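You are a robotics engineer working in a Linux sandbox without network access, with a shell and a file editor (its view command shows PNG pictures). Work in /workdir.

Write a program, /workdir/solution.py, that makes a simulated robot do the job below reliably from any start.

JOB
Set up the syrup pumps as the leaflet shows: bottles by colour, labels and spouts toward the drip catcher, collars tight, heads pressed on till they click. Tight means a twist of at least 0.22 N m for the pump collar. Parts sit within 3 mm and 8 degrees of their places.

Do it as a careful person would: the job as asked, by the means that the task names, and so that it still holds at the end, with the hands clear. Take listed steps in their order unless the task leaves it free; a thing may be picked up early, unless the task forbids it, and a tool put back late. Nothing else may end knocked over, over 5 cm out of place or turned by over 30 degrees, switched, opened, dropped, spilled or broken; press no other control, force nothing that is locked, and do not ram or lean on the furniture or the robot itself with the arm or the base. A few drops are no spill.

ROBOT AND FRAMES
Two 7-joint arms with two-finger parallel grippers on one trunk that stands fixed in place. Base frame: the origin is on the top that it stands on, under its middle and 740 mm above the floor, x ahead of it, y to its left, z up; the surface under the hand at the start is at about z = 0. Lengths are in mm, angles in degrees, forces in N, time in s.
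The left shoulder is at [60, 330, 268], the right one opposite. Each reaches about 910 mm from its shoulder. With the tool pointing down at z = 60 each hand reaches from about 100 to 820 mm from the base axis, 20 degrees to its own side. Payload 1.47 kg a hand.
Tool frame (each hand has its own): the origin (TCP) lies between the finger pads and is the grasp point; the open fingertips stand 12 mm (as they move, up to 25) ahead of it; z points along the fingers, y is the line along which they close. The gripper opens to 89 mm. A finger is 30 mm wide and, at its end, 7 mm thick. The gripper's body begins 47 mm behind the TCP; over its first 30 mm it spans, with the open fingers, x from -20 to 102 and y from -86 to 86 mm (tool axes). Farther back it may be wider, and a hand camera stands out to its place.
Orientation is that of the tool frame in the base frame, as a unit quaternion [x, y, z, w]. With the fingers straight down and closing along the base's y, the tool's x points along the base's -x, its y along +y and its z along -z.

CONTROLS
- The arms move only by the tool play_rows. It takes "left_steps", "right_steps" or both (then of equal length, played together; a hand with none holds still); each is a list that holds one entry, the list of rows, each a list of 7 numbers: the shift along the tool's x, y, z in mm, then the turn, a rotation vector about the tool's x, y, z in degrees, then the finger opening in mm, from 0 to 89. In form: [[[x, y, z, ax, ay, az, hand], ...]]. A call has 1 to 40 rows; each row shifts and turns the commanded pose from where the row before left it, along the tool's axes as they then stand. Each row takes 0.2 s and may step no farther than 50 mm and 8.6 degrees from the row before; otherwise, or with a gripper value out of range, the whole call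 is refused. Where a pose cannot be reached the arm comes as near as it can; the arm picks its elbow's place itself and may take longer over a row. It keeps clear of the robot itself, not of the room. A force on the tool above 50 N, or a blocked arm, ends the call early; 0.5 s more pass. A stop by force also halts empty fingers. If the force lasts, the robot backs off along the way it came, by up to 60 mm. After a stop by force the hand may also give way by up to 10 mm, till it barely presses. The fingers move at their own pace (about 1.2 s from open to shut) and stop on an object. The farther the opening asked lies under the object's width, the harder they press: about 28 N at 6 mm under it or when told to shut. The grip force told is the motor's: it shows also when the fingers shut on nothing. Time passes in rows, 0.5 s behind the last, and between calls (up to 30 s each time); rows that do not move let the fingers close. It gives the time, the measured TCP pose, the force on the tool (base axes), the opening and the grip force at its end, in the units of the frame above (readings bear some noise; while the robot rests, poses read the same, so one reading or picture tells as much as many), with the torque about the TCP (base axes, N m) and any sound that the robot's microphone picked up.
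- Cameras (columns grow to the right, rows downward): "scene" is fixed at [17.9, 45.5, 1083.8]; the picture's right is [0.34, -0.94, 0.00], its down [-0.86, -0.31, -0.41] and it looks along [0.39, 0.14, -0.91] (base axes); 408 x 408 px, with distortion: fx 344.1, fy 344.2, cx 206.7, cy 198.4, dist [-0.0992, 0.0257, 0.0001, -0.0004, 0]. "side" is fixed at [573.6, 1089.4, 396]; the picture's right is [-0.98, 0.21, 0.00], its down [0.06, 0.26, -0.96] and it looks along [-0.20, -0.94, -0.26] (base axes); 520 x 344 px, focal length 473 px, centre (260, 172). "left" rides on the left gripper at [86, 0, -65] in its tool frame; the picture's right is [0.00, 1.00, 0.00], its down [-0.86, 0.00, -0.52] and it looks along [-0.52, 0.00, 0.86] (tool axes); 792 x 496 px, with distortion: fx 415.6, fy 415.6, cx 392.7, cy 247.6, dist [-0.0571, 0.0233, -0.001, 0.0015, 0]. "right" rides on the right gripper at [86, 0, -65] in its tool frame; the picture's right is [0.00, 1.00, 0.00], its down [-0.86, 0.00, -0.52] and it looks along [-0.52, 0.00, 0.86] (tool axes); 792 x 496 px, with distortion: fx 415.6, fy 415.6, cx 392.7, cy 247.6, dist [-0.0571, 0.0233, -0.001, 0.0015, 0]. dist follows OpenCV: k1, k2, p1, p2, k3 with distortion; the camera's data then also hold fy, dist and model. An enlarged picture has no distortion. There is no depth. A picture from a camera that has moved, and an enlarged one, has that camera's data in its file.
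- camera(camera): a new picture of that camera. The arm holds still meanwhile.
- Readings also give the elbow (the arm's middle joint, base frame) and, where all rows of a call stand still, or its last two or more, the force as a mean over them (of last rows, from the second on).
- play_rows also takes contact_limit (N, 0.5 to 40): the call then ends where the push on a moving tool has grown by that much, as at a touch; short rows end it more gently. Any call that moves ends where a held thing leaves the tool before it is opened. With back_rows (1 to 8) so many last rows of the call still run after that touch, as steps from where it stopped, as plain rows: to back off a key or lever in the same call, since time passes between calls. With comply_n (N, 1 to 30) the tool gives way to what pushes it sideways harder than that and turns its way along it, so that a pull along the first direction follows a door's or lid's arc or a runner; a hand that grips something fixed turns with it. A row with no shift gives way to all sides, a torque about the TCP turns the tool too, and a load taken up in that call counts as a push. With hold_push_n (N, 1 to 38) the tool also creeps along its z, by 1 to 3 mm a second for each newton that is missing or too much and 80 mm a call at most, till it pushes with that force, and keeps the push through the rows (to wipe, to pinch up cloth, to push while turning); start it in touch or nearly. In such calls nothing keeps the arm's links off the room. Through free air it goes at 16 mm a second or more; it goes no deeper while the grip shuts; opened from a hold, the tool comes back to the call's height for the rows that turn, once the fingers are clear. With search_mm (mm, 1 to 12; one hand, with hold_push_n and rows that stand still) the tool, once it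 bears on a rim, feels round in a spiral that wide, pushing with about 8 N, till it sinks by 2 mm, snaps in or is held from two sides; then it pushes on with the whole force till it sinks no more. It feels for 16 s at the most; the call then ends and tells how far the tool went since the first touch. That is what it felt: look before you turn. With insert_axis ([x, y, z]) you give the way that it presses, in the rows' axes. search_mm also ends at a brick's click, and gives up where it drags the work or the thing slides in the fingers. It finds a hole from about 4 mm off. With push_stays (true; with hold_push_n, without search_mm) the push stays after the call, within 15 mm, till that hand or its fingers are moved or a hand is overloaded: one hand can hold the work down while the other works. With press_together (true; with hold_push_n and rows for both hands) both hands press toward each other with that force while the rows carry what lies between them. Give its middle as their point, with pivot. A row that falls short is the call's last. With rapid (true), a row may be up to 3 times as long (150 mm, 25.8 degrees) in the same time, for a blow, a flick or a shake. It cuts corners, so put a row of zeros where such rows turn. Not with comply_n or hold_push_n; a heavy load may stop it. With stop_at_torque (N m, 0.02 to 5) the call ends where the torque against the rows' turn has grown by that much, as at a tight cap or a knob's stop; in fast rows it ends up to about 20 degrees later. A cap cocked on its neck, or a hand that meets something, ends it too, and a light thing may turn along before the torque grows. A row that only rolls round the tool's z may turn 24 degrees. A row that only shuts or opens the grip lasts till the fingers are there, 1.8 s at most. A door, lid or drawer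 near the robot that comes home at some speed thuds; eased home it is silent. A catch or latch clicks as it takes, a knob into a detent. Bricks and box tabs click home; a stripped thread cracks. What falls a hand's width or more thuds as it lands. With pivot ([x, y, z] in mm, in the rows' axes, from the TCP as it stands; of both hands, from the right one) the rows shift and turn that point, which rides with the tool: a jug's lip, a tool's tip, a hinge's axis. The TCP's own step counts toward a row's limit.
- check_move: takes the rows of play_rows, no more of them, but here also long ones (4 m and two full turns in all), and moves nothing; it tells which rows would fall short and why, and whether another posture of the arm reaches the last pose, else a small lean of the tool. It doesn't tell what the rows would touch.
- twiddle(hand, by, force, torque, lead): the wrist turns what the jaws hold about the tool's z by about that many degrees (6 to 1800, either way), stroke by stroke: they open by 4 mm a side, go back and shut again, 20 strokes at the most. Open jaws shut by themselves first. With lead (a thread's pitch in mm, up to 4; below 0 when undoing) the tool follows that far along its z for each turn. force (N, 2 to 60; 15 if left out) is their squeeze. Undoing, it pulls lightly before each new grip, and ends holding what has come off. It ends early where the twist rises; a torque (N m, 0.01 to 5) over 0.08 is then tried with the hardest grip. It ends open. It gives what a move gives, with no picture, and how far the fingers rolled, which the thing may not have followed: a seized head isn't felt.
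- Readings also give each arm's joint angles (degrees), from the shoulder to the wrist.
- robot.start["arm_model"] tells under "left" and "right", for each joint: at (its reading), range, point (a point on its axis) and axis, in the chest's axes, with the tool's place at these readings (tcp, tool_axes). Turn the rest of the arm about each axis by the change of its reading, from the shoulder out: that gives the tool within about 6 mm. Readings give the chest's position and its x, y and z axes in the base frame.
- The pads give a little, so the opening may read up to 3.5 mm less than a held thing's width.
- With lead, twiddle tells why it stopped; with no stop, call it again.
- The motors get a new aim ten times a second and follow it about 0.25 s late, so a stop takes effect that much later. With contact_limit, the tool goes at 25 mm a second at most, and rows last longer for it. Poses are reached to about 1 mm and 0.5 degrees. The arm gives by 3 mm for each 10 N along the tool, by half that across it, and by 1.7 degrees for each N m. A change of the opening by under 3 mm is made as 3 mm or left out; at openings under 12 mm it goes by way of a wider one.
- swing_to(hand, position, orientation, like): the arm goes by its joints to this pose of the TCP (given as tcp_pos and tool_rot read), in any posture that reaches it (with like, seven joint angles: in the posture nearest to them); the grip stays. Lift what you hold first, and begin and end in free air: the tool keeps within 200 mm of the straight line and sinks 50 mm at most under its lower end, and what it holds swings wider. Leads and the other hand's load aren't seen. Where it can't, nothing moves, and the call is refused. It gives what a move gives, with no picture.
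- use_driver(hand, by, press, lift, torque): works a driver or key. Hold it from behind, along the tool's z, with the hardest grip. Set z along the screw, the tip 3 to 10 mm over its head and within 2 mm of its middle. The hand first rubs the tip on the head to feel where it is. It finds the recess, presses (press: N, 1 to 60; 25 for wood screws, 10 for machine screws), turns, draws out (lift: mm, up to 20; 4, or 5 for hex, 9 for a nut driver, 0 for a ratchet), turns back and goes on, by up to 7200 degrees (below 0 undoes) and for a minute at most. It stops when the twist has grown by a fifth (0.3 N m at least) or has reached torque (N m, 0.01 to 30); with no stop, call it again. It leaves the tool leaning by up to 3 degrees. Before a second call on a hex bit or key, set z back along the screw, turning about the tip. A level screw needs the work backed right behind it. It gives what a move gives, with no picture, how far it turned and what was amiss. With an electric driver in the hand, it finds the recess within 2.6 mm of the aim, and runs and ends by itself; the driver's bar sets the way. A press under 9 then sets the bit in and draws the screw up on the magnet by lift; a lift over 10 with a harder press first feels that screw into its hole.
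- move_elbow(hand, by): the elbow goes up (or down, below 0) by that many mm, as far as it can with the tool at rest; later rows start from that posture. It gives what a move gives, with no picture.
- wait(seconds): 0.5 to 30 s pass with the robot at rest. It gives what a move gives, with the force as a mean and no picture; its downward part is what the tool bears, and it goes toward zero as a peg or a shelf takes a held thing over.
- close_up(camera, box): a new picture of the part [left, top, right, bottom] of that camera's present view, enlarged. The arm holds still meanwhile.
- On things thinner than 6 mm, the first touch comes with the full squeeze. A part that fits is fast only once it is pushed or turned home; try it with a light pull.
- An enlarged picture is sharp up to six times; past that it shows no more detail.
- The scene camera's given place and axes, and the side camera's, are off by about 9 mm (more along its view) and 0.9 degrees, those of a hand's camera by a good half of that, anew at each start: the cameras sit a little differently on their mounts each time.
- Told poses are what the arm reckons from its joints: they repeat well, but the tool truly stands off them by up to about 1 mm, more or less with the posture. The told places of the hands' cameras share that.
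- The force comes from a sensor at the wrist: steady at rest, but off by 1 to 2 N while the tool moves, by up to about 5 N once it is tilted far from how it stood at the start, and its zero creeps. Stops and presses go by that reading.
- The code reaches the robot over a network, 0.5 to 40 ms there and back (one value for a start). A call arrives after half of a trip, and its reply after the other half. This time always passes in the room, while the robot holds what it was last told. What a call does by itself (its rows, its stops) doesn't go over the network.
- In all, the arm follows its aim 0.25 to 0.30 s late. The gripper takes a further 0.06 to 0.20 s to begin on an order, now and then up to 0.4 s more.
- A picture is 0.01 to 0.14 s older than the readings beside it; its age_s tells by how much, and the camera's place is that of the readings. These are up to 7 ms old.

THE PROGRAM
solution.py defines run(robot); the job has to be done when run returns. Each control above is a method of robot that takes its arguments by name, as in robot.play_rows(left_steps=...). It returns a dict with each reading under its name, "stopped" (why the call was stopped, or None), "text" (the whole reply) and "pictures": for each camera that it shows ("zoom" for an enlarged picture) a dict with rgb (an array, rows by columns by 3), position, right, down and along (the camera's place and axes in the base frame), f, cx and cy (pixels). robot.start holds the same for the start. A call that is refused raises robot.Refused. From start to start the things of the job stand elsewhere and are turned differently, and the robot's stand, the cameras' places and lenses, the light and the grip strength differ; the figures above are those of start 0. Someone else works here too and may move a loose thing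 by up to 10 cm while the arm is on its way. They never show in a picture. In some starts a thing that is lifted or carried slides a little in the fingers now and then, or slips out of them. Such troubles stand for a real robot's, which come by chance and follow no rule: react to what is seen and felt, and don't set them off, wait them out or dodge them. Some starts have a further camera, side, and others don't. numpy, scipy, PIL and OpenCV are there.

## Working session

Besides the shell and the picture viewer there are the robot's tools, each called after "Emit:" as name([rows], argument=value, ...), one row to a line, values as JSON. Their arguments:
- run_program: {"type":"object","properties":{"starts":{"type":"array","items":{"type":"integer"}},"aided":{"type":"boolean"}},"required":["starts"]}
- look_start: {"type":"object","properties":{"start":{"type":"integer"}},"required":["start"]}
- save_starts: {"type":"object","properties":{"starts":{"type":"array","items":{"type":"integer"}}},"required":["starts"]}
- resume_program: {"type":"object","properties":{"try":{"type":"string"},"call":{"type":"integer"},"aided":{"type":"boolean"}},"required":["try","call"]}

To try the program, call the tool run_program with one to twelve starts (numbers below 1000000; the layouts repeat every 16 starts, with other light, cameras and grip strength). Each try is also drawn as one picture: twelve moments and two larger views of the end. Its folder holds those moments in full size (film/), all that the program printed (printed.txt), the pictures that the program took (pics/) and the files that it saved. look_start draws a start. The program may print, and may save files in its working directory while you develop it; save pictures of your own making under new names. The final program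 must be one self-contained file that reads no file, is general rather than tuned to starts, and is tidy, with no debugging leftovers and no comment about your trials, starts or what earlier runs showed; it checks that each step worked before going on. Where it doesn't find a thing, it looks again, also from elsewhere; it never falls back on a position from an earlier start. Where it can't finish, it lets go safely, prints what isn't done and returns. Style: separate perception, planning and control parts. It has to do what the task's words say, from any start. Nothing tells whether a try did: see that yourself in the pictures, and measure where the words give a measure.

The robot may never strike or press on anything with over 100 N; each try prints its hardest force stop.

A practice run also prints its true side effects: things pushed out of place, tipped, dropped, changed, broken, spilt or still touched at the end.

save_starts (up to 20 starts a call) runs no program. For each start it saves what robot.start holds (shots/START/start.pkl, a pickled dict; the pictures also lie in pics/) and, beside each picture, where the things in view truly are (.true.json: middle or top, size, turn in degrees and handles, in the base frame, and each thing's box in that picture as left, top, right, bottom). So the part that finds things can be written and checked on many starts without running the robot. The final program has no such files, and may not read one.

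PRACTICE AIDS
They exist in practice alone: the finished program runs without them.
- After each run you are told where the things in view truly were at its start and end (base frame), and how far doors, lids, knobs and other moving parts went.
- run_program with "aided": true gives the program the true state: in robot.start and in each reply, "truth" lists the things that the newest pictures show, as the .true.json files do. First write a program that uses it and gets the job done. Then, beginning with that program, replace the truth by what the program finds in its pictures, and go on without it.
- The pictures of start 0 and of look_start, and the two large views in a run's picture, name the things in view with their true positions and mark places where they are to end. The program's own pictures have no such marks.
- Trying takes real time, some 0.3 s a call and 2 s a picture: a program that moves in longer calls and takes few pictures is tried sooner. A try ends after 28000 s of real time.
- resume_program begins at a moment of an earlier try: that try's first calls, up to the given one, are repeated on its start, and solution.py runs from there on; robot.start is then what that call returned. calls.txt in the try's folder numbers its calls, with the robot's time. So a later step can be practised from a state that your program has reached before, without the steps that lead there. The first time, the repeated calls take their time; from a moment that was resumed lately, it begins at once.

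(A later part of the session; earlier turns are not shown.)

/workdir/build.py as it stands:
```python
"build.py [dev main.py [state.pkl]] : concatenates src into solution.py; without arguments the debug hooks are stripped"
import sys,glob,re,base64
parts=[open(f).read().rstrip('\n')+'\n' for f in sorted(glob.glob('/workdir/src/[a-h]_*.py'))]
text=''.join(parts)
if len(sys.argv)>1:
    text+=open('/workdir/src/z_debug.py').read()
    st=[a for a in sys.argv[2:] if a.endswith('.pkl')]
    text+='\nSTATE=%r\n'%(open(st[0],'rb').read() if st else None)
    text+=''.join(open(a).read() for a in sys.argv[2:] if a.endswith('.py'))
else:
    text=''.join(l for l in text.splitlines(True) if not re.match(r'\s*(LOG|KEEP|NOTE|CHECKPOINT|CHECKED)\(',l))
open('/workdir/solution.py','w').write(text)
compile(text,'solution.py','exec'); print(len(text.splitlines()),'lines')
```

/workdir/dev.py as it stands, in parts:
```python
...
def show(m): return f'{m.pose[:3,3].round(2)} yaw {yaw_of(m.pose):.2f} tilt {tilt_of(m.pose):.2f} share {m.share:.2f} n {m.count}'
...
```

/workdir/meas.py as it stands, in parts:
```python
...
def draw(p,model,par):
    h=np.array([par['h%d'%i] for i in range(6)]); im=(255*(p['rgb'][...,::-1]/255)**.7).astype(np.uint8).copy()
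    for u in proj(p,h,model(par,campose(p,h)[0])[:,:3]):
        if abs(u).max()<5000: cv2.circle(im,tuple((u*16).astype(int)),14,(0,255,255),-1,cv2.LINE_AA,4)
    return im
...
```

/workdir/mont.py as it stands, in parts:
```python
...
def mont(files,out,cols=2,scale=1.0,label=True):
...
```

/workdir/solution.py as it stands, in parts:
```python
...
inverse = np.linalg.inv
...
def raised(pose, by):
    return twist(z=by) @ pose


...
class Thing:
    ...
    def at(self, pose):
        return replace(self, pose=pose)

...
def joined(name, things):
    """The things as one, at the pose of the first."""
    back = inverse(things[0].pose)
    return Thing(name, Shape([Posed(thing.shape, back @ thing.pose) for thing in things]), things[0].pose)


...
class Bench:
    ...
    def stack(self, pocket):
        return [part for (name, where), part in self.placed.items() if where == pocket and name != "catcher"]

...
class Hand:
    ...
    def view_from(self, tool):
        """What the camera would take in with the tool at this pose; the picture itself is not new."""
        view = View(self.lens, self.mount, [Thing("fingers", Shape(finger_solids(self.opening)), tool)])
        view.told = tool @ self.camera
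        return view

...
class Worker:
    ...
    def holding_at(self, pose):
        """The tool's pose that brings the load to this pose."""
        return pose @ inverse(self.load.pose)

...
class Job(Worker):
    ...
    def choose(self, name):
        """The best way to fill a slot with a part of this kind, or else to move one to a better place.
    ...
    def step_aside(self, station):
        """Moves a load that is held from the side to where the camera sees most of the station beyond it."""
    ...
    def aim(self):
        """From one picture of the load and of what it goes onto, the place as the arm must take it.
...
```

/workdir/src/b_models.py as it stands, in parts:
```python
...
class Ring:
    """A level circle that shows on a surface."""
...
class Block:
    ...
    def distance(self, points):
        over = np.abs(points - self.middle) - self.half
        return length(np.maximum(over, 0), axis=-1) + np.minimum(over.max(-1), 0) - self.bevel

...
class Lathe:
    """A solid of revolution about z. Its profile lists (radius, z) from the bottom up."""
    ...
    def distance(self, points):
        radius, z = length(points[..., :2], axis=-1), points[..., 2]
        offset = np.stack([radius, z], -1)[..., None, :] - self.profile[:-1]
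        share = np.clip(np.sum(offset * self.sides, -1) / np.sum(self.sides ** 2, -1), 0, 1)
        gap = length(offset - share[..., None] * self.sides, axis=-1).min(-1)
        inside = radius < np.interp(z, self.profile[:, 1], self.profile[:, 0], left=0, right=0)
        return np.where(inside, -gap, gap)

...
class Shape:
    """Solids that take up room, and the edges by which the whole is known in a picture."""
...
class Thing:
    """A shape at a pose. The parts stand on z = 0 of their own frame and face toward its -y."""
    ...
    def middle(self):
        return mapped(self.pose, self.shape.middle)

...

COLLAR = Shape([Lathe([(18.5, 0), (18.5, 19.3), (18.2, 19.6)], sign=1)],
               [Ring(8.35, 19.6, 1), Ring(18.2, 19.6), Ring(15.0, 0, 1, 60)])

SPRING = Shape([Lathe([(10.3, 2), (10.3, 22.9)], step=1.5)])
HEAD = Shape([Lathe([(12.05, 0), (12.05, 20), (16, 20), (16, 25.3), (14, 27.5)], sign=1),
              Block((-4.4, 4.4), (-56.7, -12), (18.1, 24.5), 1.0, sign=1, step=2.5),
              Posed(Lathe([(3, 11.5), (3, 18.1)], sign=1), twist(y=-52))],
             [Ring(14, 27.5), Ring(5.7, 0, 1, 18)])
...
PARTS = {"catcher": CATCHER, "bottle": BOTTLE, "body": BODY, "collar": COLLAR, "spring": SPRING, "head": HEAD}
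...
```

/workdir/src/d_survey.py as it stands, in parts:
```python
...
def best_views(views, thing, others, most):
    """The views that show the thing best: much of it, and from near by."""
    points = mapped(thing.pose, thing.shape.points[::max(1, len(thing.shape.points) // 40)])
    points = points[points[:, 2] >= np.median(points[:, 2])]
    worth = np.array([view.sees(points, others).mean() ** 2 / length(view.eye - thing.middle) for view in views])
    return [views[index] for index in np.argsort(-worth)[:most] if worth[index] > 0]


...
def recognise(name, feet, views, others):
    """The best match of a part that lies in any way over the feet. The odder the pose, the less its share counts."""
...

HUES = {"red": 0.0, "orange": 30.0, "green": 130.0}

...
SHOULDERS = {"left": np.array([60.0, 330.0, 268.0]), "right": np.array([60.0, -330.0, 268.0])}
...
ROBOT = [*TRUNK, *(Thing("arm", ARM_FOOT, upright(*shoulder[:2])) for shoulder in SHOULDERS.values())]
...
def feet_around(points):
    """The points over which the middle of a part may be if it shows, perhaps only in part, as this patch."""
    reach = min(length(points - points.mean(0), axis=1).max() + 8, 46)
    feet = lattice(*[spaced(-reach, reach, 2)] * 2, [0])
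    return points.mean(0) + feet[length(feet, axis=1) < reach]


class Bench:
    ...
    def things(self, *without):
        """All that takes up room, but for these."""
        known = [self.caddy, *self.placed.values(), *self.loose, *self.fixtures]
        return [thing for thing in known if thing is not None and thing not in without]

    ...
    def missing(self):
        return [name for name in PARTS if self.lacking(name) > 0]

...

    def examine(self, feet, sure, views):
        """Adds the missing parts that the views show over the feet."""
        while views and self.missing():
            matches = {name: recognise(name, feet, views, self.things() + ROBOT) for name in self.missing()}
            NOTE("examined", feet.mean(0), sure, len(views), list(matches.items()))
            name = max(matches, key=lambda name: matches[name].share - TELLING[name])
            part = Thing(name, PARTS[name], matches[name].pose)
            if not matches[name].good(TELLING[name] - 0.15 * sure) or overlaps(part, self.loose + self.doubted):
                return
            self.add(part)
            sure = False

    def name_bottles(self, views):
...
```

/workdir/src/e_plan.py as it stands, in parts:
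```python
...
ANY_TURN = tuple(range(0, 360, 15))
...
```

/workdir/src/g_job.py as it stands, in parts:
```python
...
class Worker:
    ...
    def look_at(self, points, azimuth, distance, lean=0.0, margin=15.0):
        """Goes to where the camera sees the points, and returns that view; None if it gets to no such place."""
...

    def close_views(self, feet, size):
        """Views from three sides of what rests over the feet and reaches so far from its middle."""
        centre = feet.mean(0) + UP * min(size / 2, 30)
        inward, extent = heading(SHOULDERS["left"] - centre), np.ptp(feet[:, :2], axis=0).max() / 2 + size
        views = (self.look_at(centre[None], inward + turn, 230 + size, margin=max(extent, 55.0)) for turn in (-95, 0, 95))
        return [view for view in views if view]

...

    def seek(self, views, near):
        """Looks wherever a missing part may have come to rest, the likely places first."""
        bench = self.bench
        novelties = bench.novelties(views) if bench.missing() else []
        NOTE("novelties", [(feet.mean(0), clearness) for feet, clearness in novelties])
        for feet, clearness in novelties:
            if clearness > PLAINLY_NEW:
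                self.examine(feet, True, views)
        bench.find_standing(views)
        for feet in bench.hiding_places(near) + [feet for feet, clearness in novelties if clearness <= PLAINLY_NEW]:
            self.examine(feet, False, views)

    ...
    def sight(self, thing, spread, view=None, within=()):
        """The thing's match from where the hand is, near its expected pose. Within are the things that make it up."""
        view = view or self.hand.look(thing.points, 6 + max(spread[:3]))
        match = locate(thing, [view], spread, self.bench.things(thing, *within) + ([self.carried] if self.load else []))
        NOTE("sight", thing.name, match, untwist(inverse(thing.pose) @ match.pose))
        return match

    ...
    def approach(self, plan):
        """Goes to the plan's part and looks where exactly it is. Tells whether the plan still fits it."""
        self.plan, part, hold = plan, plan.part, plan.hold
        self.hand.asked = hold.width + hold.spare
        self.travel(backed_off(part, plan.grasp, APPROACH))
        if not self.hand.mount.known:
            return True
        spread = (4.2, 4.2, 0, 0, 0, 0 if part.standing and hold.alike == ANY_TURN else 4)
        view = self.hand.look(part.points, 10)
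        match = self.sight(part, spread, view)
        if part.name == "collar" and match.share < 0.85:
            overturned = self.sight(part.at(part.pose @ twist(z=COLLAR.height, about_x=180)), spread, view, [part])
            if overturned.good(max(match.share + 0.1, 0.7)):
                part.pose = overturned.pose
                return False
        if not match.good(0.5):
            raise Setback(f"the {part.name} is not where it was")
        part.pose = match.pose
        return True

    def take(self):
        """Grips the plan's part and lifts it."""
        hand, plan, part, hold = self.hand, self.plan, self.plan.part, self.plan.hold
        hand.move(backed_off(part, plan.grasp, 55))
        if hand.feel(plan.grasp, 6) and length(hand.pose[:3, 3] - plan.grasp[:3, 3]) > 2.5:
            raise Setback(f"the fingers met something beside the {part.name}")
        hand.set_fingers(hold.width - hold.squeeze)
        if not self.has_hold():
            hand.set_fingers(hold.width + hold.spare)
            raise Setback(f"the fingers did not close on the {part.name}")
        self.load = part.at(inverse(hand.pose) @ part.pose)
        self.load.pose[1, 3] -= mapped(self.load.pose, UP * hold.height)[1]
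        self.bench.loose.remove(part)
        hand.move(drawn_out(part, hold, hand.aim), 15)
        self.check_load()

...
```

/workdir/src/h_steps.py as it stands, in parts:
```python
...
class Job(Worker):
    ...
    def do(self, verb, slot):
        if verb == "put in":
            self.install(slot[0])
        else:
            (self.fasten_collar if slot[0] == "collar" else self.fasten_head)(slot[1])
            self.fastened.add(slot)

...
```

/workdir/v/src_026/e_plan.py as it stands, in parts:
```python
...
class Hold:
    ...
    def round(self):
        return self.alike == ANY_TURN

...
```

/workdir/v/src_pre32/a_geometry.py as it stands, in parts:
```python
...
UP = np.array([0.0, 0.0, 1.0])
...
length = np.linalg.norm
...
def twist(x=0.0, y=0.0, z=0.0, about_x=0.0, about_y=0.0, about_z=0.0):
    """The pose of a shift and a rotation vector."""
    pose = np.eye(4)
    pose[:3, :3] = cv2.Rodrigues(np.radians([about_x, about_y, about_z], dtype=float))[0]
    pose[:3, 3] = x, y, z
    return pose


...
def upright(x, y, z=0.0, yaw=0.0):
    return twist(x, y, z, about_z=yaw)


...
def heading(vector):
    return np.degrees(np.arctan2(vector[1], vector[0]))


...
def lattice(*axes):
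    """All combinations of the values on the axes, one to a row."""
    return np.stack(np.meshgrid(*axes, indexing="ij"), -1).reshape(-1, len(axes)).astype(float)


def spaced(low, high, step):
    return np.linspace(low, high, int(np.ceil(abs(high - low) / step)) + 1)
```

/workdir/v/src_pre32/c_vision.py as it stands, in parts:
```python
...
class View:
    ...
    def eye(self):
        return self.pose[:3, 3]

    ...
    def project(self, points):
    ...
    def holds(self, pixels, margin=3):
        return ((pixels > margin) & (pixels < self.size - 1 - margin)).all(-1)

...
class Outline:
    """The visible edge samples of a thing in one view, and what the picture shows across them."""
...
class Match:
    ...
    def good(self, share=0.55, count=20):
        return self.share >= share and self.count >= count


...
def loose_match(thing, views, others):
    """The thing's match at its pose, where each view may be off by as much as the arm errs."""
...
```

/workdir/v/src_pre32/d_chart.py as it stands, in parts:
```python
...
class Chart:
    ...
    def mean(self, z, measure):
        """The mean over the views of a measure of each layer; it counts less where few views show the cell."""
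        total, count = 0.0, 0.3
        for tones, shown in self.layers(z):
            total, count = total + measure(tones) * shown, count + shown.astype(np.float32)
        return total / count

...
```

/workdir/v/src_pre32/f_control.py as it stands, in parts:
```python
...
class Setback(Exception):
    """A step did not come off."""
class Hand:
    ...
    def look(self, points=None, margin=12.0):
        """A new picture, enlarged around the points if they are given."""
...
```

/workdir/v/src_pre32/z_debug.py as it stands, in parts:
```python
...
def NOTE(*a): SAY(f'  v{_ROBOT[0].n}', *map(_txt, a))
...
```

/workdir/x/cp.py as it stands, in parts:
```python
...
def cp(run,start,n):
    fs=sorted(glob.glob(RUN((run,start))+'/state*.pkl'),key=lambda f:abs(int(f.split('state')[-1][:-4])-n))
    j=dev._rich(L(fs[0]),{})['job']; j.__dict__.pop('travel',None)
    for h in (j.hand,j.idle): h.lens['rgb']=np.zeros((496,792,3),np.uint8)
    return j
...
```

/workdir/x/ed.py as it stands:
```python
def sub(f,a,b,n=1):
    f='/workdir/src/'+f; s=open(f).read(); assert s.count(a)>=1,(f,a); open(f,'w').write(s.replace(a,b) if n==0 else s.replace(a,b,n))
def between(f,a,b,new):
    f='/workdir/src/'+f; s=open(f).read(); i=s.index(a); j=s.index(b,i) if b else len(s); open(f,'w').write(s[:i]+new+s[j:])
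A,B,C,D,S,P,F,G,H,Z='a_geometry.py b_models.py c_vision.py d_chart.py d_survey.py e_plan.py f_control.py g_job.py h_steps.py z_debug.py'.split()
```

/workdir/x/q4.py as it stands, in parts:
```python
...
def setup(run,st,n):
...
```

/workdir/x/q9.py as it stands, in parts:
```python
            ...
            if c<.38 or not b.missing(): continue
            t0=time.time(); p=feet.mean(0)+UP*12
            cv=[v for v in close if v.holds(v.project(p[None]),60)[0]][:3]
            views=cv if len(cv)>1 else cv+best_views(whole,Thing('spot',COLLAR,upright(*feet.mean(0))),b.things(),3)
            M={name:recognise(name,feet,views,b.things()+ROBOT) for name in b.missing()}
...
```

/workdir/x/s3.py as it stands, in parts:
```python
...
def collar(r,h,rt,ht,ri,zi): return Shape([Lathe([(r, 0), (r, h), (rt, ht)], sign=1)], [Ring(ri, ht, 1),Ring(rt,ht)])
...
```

```bash
cd /workdir/x; python3 - <<'EOF'
from ed import *
sub(B,'''COLLAR = Shape([Lathe([(18.5, 0), (18.5, 19.3), (18.2, 19.6)], sign=1)],
               [Ring(8.35, 19.6, 1), Ring(18.2, 19.6), Ring(15.0, 0, 1, 60)])
''','''COLLAR = Shape([Lathe([(18.25, 0), (18.5, 2), (18.5, 19.3), (18.2, 19.6)], sign=1)],
               [Ring(8.35, 19.6, 1), Ring(18.2, 19.6), Ring(15.7, 0, 1, 60)])
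COLLAR_HOLE = Shape(COLLAR.solids, COLLAR.features[:1], outlined=False)
END_OVER_END = twist(z=COLLAR.height, about_x=180)
''')
sub(S,'''HUES = {''','''def overturned(collar, view, others):
    """Whether a collar's narrow hole is at the other end than its pose has it."""
    holes = [loose_match(Thing("hole", COLLAR_HOLE, collar.pose @ turn), [view], others)
             for turn in (np.eye(4), END_OVER_END)]
    NOTE("holes", holes)
    return np.diff([(hole.share - 0.4) * hole.count for hole in holes])[0] > 4


HUES = {''')
between(G,'''        spread = (4.2, 4.2, 0, 0, 0, 0 if''','''    def take(self):''','''        view = self.hand.look(part.points, 10)
        match = self.sight(part, (4.2, 4.2, 0, 0, 0, 0 if part.standing and hold.alike == ANY_TURN else 4), view)
        if not match.good(0.5):
            raise Setback(f"the {part.name} is not where it was")
        part.pose = match.pose
        if part.name == "collar" and overturned(part, view, self.bench.things(part)):
            part.pose = part.pose @ END_OVER_END
            return False
        return True

''')
between(G,'    def close_views','    def seek','''    def examine(self, feet, sure, views):
        """Looks at a place from three sides, if a part is missing. If the camera can't get near, these views do."""
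        bench = self.bench
        if bench.missing():
            spot, size = bench.free_point(feet.mean(0)), max(PARTS[name].radius for name in bench.missing())
            inward, extent = heading(SHOULDERS["left"] - spot), max(np.ptp(feet[:, :2], axis=0).max() / 2 + size, 55.0)
            close = [view for turn in (-95, 0, 95)
                     if (view := self.look_at(spot[None], inward + turn, 230 + size, margin=extent))]
            far = best_views(views, Thing("spot", SPRING, twist(*spot - SPRING.middle)), bench.things(), 3)
            bench.examine(feet, sure, close if len(close) > 1 else close + far)

''')
sub(S,'''    def examine(self, feet, sure, views):''','''    def free_point(self, foot):
        """A point in free air, as near above the foot as may be."""
        points = foot + lattice(spaced(-30, 30, 6), spaced(-30, 30, 6), spaced(15, 75, 6))
        room = np.min([thing.distance(points) for thing in self.things()], axis=0)
        return points[np.argmin(length(points - foot, axis=1) + 10 * np.maximum(15 - room, 0))]

    def examine(self, feet, sure, views):''')
s=open('q9.py').read()
s=s.replace("p=feet.mean(0)+UP*12","p=b.free_point(feet.mean(0))").replace("Thing('spot',COLLAR,upright(*feet.mean(0)))","Thing('spot',SPRING,twist(*p-SPRING.middle))")
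open('q9.py','w').write(s)
EOF
export OMP_NUM_THREADS=1; pkill -f q9.py; (timeout 3000 python3 q9.py 30:240 45 21 > ../v/q9a.txt 2>&1 &) ; (timeout 3000 python3 q9.py 25 42 1 16 > ../v/q9b.txt 2>&1 &); sleep 500; cat ../v/q9a.txt ../v/q9b.txt
```

```text
30 240 ['body'] [('body', [444, 163, 44], 83)]
    [434. 132.] 0.53 0 [('body', [444.0, 164.0, 45.0], 85, 0.8, 629)] 45
45 185 ['bottle'] [(' bottle', [489, 429, 25], 90)]
    [483. 436.] 0.52 3 [('bottle', [489.0, 430.0, 25.0], 90, 0.7, 459)] 29
45 302 ['body'] [('body', [598, 135, 42], 78)]
    [631.  95.] 0.42 0 [('body', [599.0, 133.0, 42.0], 79, 0.66, 632)] 47
21 265 ['collar'] [('collar', [56, 63, 10], 180)]
    [71. 66.] 0.55 3 [('collar', [56.0, 62.0, 10.0], 180, 0.81, 430)] 15
25 228 ['collar'] [('collar', [219, -37, 10], 0)]
    [224. -38.] 0.53 3 [('collar', [218.0, -36.0, 10.0], 0, 0.92, 439)] 14
25 373 ['spring'] [('spring', [423, 194, 12], 0)]
    [425. 194.] 0.65 3 [('spring', [423.0, 195.0, 12.0], 0, 0.86, 207)] 4
25 480 ['spring'] [('spring', [500, 137, 12], 0)]
    [500. 139.] 0.56 3 [('spring', [500.0, 138.0, 12.0], 0, 0.88, 207)] 5
    [72. 42.] 0.41 3 [('spring', [83.0, 17.0, 10.0], 90, 0.36, 207)] 4
25 694 ['head'] [('head', [286, -51, 14], 180)]
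    [292. -29.] 0.52 3 [('head', [287.0, -51.0, 14.0], 180, 0.49, 434)] 40
    [73. 42.] 0.4 3 [('head', [47.0, 19.0, 56.0], 79, 0.15, 165)] 39
42 189 ['body'] [('body', [484, 230, 21], 77)]
    [482. 228.] 0.58 3 [('body', [483.0, 232.0, 22.0], 77, 0.77, 653)] 38
42 381 ['collar'] [('collar', [278, -95, 10], 0)]
    [284. -93.] 0.56 3 [('collar', [277.0, -93.0, 10.0], 0, 0.94, 437)] 13
42 509 ['spring'] [('spring', [234, 19, 12], 0)]
    [658. 241.] 0.59 0 [('spring', [671.0, 209.0, 10.0], 90, 0.24, 207)] 4
    [233.  16.] 0.45 3 [('spring', [233.0, 20.0, 12.0], 0, 0.83, 207)] 4
1 185 ['body'] [('body', [601, 234, 11], 85)]
    [608. 219.] 0.59 3 [('body', [602.0, 233.0, 10.0], 85, 0.83, 665)] 45
16 188 ['body'] [('body', [467, -29, 11], 85)]
    [463. -16.] 0.47 3 [('body', [466.0, -29.0, 10.0], 85, 0.81, 681)] 39
```

```bash
cd /workdir/x; cat > q10.py <<'EOF'
from q4 import *
dev.NOTE=lambda *a:None
ims=[]
for st,n,xy in ((25,694,(287,-51)),(3,745,(440,-31))):
    j,whole,close,T=setup(31,st,n); b=j.bench; p=np.r_[xy,12]
    cv=[v for v in close if v.holds(v.project(p[None]),60)[0]][:3]
    m=recognise('head',feet_around(np.array([[*xy,0.]])),cv,[o for o in b.things() if not(o.name=='head' and length(o.middle[:2]-xy)<15)]+ROBOT); t=Thing('head',HEAD,m.pose); print(show(m),[round(loose_match(t,[v],[]).share,2) for v in cv])
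    pickle.dump((m.pose,[v.n for v in cv],j.hand.mount.error),open(f'../v/uphead{st}.pkl','wb'))
    for v in cv:
        im=draw(v,[t],gamma=.5); c=v.project(t.middle[None])[0].astype(int); r=int(46*Outline(v,t).scale)
        ims.append(cv2.resize(im[max(c[1]-r,0):c[1]+r,max(c[0]-r,0):c[0]+r],(460,460)))
mont(ims,'/workdir/v/m.png',3,1.)
EOF
OMP_NUM_THREADS=1 python3 q10.py
```

```text
[286.11 -30.75  27.5 ] yaw -175.43 tilt 180.00 share 0.49 n 434 [0.55, 0.53, 0.42]
[422.82 -15.89  30.55] yaw -130.14 tilt 165.70 share 0.67 n 450 [0.73, 0.76, 0.78]
```

View /workdir/v/m.png

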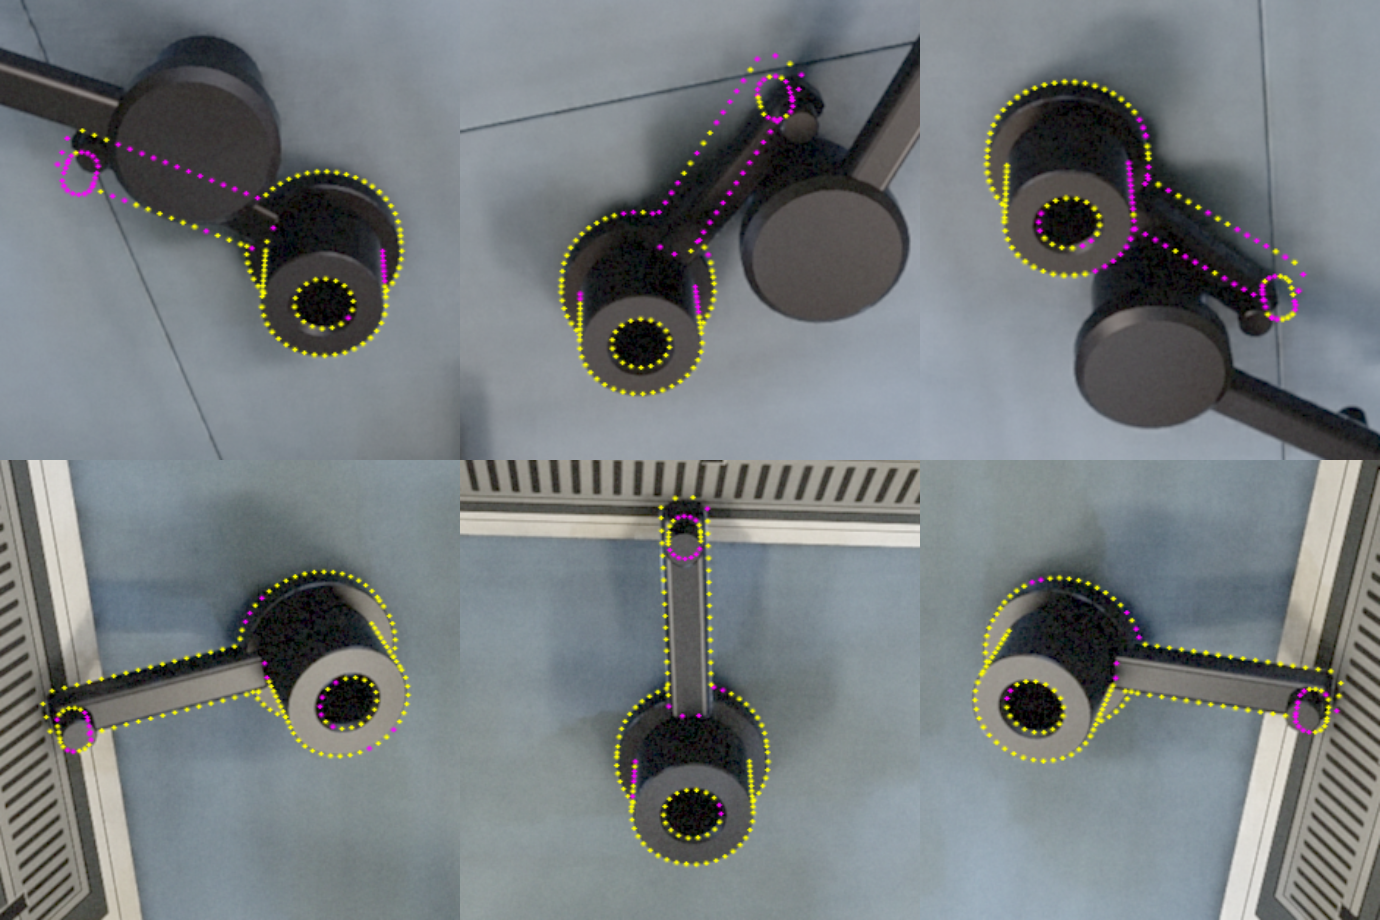

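```bash
cd /workdir; sed -e 's/^SALT.*/SALT, ODDS, QUIET = 2, (0.3, 0.7, 0.7, 0.7, 0.95), ()\nMOST_EFFORTS = 5/' x/t31.py > x/t32.py; python3 build.py dev x/t32.py; python3 -m pyflakes solution.py 2>&1 | head; python3 - <<'EOF'
import ast,builtins,symtable
src=open('/workdir/solution.py').read()
top=symtable.symtable(src,'s','exec'); names={s.get_name() for s in top.get_symbols() if s.is_assigned() or s.is_imported() or s.is_namespace()}|set(dir(builtins))
def walk(t):
    for s in t.get_symbols():
        if s.is_global() and s.is_referenced() and s.get_name() not in names: print('undefined',s.get_name(),t.get_name())
    for c in t.get_children(): walk(c)
walk(top)
tree=ast.parse(src); defs={n.name for n in ast.walk(tree) if isinstance(n,(ast.FunctionDef,ast.ClassDef))}
used={n.id for n in ast.walk(tree) if isinstance(n,ast.Name) and isinstance(n.ctx,ast.Load)}|{n.attr for n in ast.walk(tree) if isinstance(n,ast.Attribute)}
print('unused',[d for d in defs|{n.id for n in ast.walk(tree) if isinstance(n,ast.Name) and n.id.isupper()} if d not in used and not d.startswith('__')])
stored={n.attr for n in ast.walk(tree) if isinstance(n,ast.Attribute) and isinstance(n.ctx,ast.Store)}|defs|{n.target.id for n in ast.walk(tree) if isinstance(n,ast.AnnAssign)}
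print('attrs',{n.attr for n in ast.walk(tree) if isinstance(n,ast.Attribute) and isinstance(n.value,(ast.Name,ast.Attribute)) and (getattr(n.value,'id',None) or getattr(n.value,'attr',None)) in('self','hand','bench','plan','hold','part','view') and n.attr not in stored})
EOF
cd x; cat > q12.py <<'EOF'
"step_aside offline"
from cp import *
j=cp(31,22,514); j.bench.doubted=[]; dev.NOTE=lambda *a:None
plan=j.plan=j.choose('body'); j.bench.loose.remove(plan.part); j.load=plan.part.at(inverse(plan.held))
h=j.hand; h.aim=h.pose=j.holding_at(raised(plan.place,plan.hold.hover)); h.reply['left_opening']=10.
def go(way): print('go',way[-1][:3,3]-h.aim[:3,3]); h.aim=h.pose=way[-1]
h.go=go; whole=joined('station',j.bench.stack(plan.pocket)); t0=time.time(); print(len(Outline(h.view_from(h.pose),whole,[j.carried])))
j.step_aside(whole); o=Outline(h.view_from(h.pose),whole,[j.carried]); print(len(o),(o.local[:,2]>110).sum(),len(Outline(h.view_from(h.pose),j.carried)),time.time()-t0)
EOF
OMP_NUM_THREADS=1 python3 q12.py
```

```text
2787 lines
python3.13: No module named pyflakes
unused ['run', 'truth_note', 'on_level']
attrs {'HIGHEST', 'STEP', 'REACH'}
55
go [-120.09   -8.89   12.  ]
189 77 50 0.3786623477935791
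```

Emit:
run_program(starts=[48,50,52,53,54,55,56,58,59,60,62,63], aided=true)

```text
start 48: the simulator could not run this start; take another

start 50: the simulator could not run this start; take another

start 52: the simulator could not run this start; take another

start 53: the simulator could not run this start; take another

start 54: the simulator could not run this start; take another

start 55: the simulator could not run this start; take another

start 56: the simulator could not run this start; take another

start 58: the simulator could not run this start; take another

start 59: the simulator could not run this start; take another

start 60: the simulator could not run this start; take another

start 62: the simulator could not run this start; take another

start 63: the simulator could not run this start; take another
```

```bash
cd /workdir; ls -dt runs/* | head -5; ls -la $(ls -dt runs/* | head -1) | head; df -h /workdir /tmp | cat; du -sh runs v 2>/dev/null; free -g | head -2; pgrep -fa python | head; ls -la solution.py
```

```text
runs/032_start58
runs/032_start48
runs/032_start52
runs/032_start50
runs/032_start54
total 79556
drwxr-xr-x  4 agent agent   4096 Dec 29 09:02 .
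drwxr-xr-x 98 agent agent   4096 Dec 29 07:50 ..
drwxr-xr-x  2 agent agent  24576 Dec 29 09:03 .link
-rw-r--r--  1 agent agent  38756 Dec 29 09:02 log.txt
drwxr-xr-x  2 agent agent  12288 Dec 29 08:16 pics
-rw-r--r--  1 agent agent    313 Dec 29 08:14 printed.txt
-rw-r--r--  1 agent agent 139124 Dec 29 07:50 solution.py
-rw-r--r--  1 agent agent 362530 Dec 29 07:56 state080.pkl
-rw-r--r--  1 agent agent 363353 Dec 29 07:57 state100.pkl
Filesystem      Size  Used Avail Use% Mounted on
/dev/vda        252G  8.7G   73G  11% /
/dev/vda        252G  8.7G   73G  11% /
7.1G	runs
36M	v
               total        used        free      shared  buff/cache   available
Mem:               3           0           3           0           0           3
-rw-r--r-- 1 agent agent 139124 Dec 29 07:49 solution.py
```

```bash
cd /workdir; for d in runs/032_*; do echo "== $d $(stat -c %y $d/log.txt | cut -c12-19) $(ls $d | grep -vE '^v|^state' | tr '\n' ' ')"; tail -n 3 $d/log.txt | cut -c1-200; done; cat runs/032_start58/printed.txt; dmesg 2>/dev/null | tail -5; nproc; free -m
```

```text
== runs/032_start48 09:02:10 log.txt pics printed.txt solution.py 
  v414 stock (<head [ 219. -106.    0.] 136> <head [ 200. -266.    0.] 176> <head [306.  17.   0.] -122> <collar [118. 165.   0.] 0> <collar [156.  85.   0.] 0> <collar [171. -62.   0.] 0> <spring [46
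  == checkpoint 414
  v414 step ((put in (body 0)))
== runs/032_start50 09:00:26 log.txt pics printed.txt solution.py 
  v369 fastened (((293.00 295.00 135.00) -77.00 0 (125.00 145.00)))
  == checkpoint 369
  v369 step ((put in (collar 2)))
== runs/032_start52 09:00:26 log.txt pics printed.txt solution.py 
  v348 fastened (((283.00 273.00 135.00) 81.00 0 (125.00 145.00)))
  == checkpoint 348
  v348 step ((put in (collar 2)))
== runs/032_start53 09:01:57 log.txt pics printed.txt solution.py 
 #410 909s l 8r  at [259.4 552.6 350. ] F[-0.1 -0.4  1.8] T[0.11 0.05 0.02] op 88.7/0.1 J[-9, -44, -35, 128, -6, 86, -78] 
  v411 station [[392.54 205.63   0.  ] yaw -138.34 tilt 0.0 share 0.61 n 4000]
  v411 bodies (0.17 0.16 0.12)
== runs/032_start54 08:38:57 log.txt pics printed.txt solution.py 
  v410 lowered [ 1.4  -1.06  0.41  0.11 -0.11  0.32] [-0.3 -0.3  1.2]
 #411 777s l 1r  at [352.3 359.5 183. ] F[ 0.1 -0.1  0.2] T[0.   0.01 0.  ] op 19.8/0.1 J[-65, -68, 58, 153, 44, 74, 45] 
 #412 808s l 7r  at [351.8 359.7 243.8] F[ 0.2 -0.5  0.2] T[0.07 0.03 0.01] op 19.8/0.1 J[-66, -68, 50, 146, 37, 82, 44] 
== runs/032_start55 09:01:55 log.txt pics printed.txt solution.py 
 #237 566s l 14r  at [313.4  43.8 209.1] F[-0.1 -0.4 -0.5] T[ 0.04 -0.01 -0.01] op 88.8/0.1 J[101, -24, -48, 136, -20, 62, 16] 
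 #240 569s l 14r  at [315.3 146.1 209.8] F[ 0.7 -0.2 -0.5] T[0.01 0.11 0.01] op 88.8/0.2 J[70, -35, -30, 147, -19, 65, 99] 
  v241 examined [285.38 113.9    0.  ] False 3 ((bottle [[366.92  61.72  57.65] yaw 61.04 tilt 90.1 share 0.19 n 418]))
== runs/032_start56 08:25:57 log.txt pics printed.txt solution.py 
 #407 867s l 0r  at [338.  428.6 156.9] F[-0.1 -0.6  0.9] T[ 0.09 -0.03  0.03] op 55.2/0.0 J[37, -50, -54, 154, -42, 67, -176] {'fingers rolled': 1090.0, 'strokes': 7}
 #408 893s l 0r  at [337.6 428.4 157.2] F[-0.5 -0.5  0.6] T[ 0.08 -0.08  0.03] op 54.8/0.0 J[2, -32, -22, 157, -13, 54, -28] {'stopped': 'the twist at the wrist rose to the torque asked for', 'fingers
 #409 920s l 6r  at [337.2 428.5 217.7] F[-0.4 -0.3  1. ] T[ 0.04 -0.06  0.02] op 54.8/0.1 J[2, -37, -19, 150, -12, 66, -28] 
== runs/032_start58 09:02:30 log.txt pics printed.txt solution.py 
  v452 stock (<head [273.  24.   0.] -137> <head [  32. -208.    0.] 178> <head [ 155. -119.    0.] 55> <collar [151. -26.   0.] 0> <collar [170.  59.   0.] 0> <collar [101.  18.   0.] 0> <spring [211
  == checkpoint 452
  v452 step ((put in (body 0)))
== runs/032_start59 09:01:16 log.txt pics printed.txt solution.py 
  v329 station [[361.12 251.36   0.  ] yaw 14.36 tilt 0.0 share 0.62 n 3693]
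  v329 bodies (0.14 0.16 0.18)
  v329 novelties (([524.44 332.28   0.  ] 0.53) ([800.06 350.28   0.  ] 0.38) ([316.93 268.75   0.  ] 0.20) ([ 333.86 -268.69    0.  ] 0.17) ([689.88 561.82   0.  ] 0.15))
== runs/032_start60 09:01:34 log.txt pics printed.txt solution.py 
  v394 station [[412.56 177.38   0.  ] yaw -32.99 tilt 0.0 share 0.70 n 4109]
  v394 bodies (0.20 0.16 0.14)
  v394 novelties (([157.63 102.12   0.  ] 0.50) ([668.07 266.14   0.  ] 0.37) ([393.7  229.95   0.  ] 0.28) ([463.56 183.67   0.  ] 0.27) ([204.88 378.34   0.  ] 0.20))
== runs/032_start62 08:17:26 log.txt pics printed.txt solution.py 
 #450 880s l 28r  at [240.8  -3.5 179.8] F[ 1.   0.4 -0.2] T[-0.08  0.15  0.01] op 88.7/0.1 J[61, -14, 0, 140, 0, 54, -87] 
 #453 884s l 16r  at [316.8 -18.9 180.5] F[1.1 0.2 0. ] T[-0.06  0.16  0.01] op 88.7/0.1 J[49, -4, 5, 129, 0, 54, 0] 
 #456 888s l 16r  at [324.7  57.8 180.3] F[1.1 0.3 0.1] T[-0.07  0.17  0.01] op 88.7/0.1 J[42, -14, 4, 140, 1, 54, 86] 
== runs/032_start63 08:17:01 log.txt pics printed.txt solution.py 
 #402 723s l 26r  at [313.4 128.8 258.9] F[-0.1 -0.9  0.1] T[ 0.13 -0.02  0.  ] op 88.8/0.0 J[73, -35, -28, 139, -16, 73, -66] 
 #405 727s l 14r  at [417.7 162.4 258.3] F[-0.2 -0.7  0. ] T[ 0.11 -0.02 -0.01] op 88.8/0.1 J[53, -17, -25, 128, -8, 68, 6] 
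 #408 730s l 14r  at [356.1 212.3 270.4] F[ 0.4 -0.7 -1.2] T[0.15 0.04 0.02] op 88.8/0.0 J[36, -30, -3, 138, -17, 76, 108] 
Setback: the left arm was stopped (stopped in row 4 (left hand): the held thing left the tool).
Setback: the left arm was stopped (stopped in row 9 (left hand): the held thing left the tool).
Setback: injected drop.
Setback: the left arm was stopped (stopped in row 13 (left hand): the held thing left the tool).
2
               total        used        free      shared  buff/cache   available
Mem:            3984         316        3735          13         112        3668
Swap:              0           0           0
```

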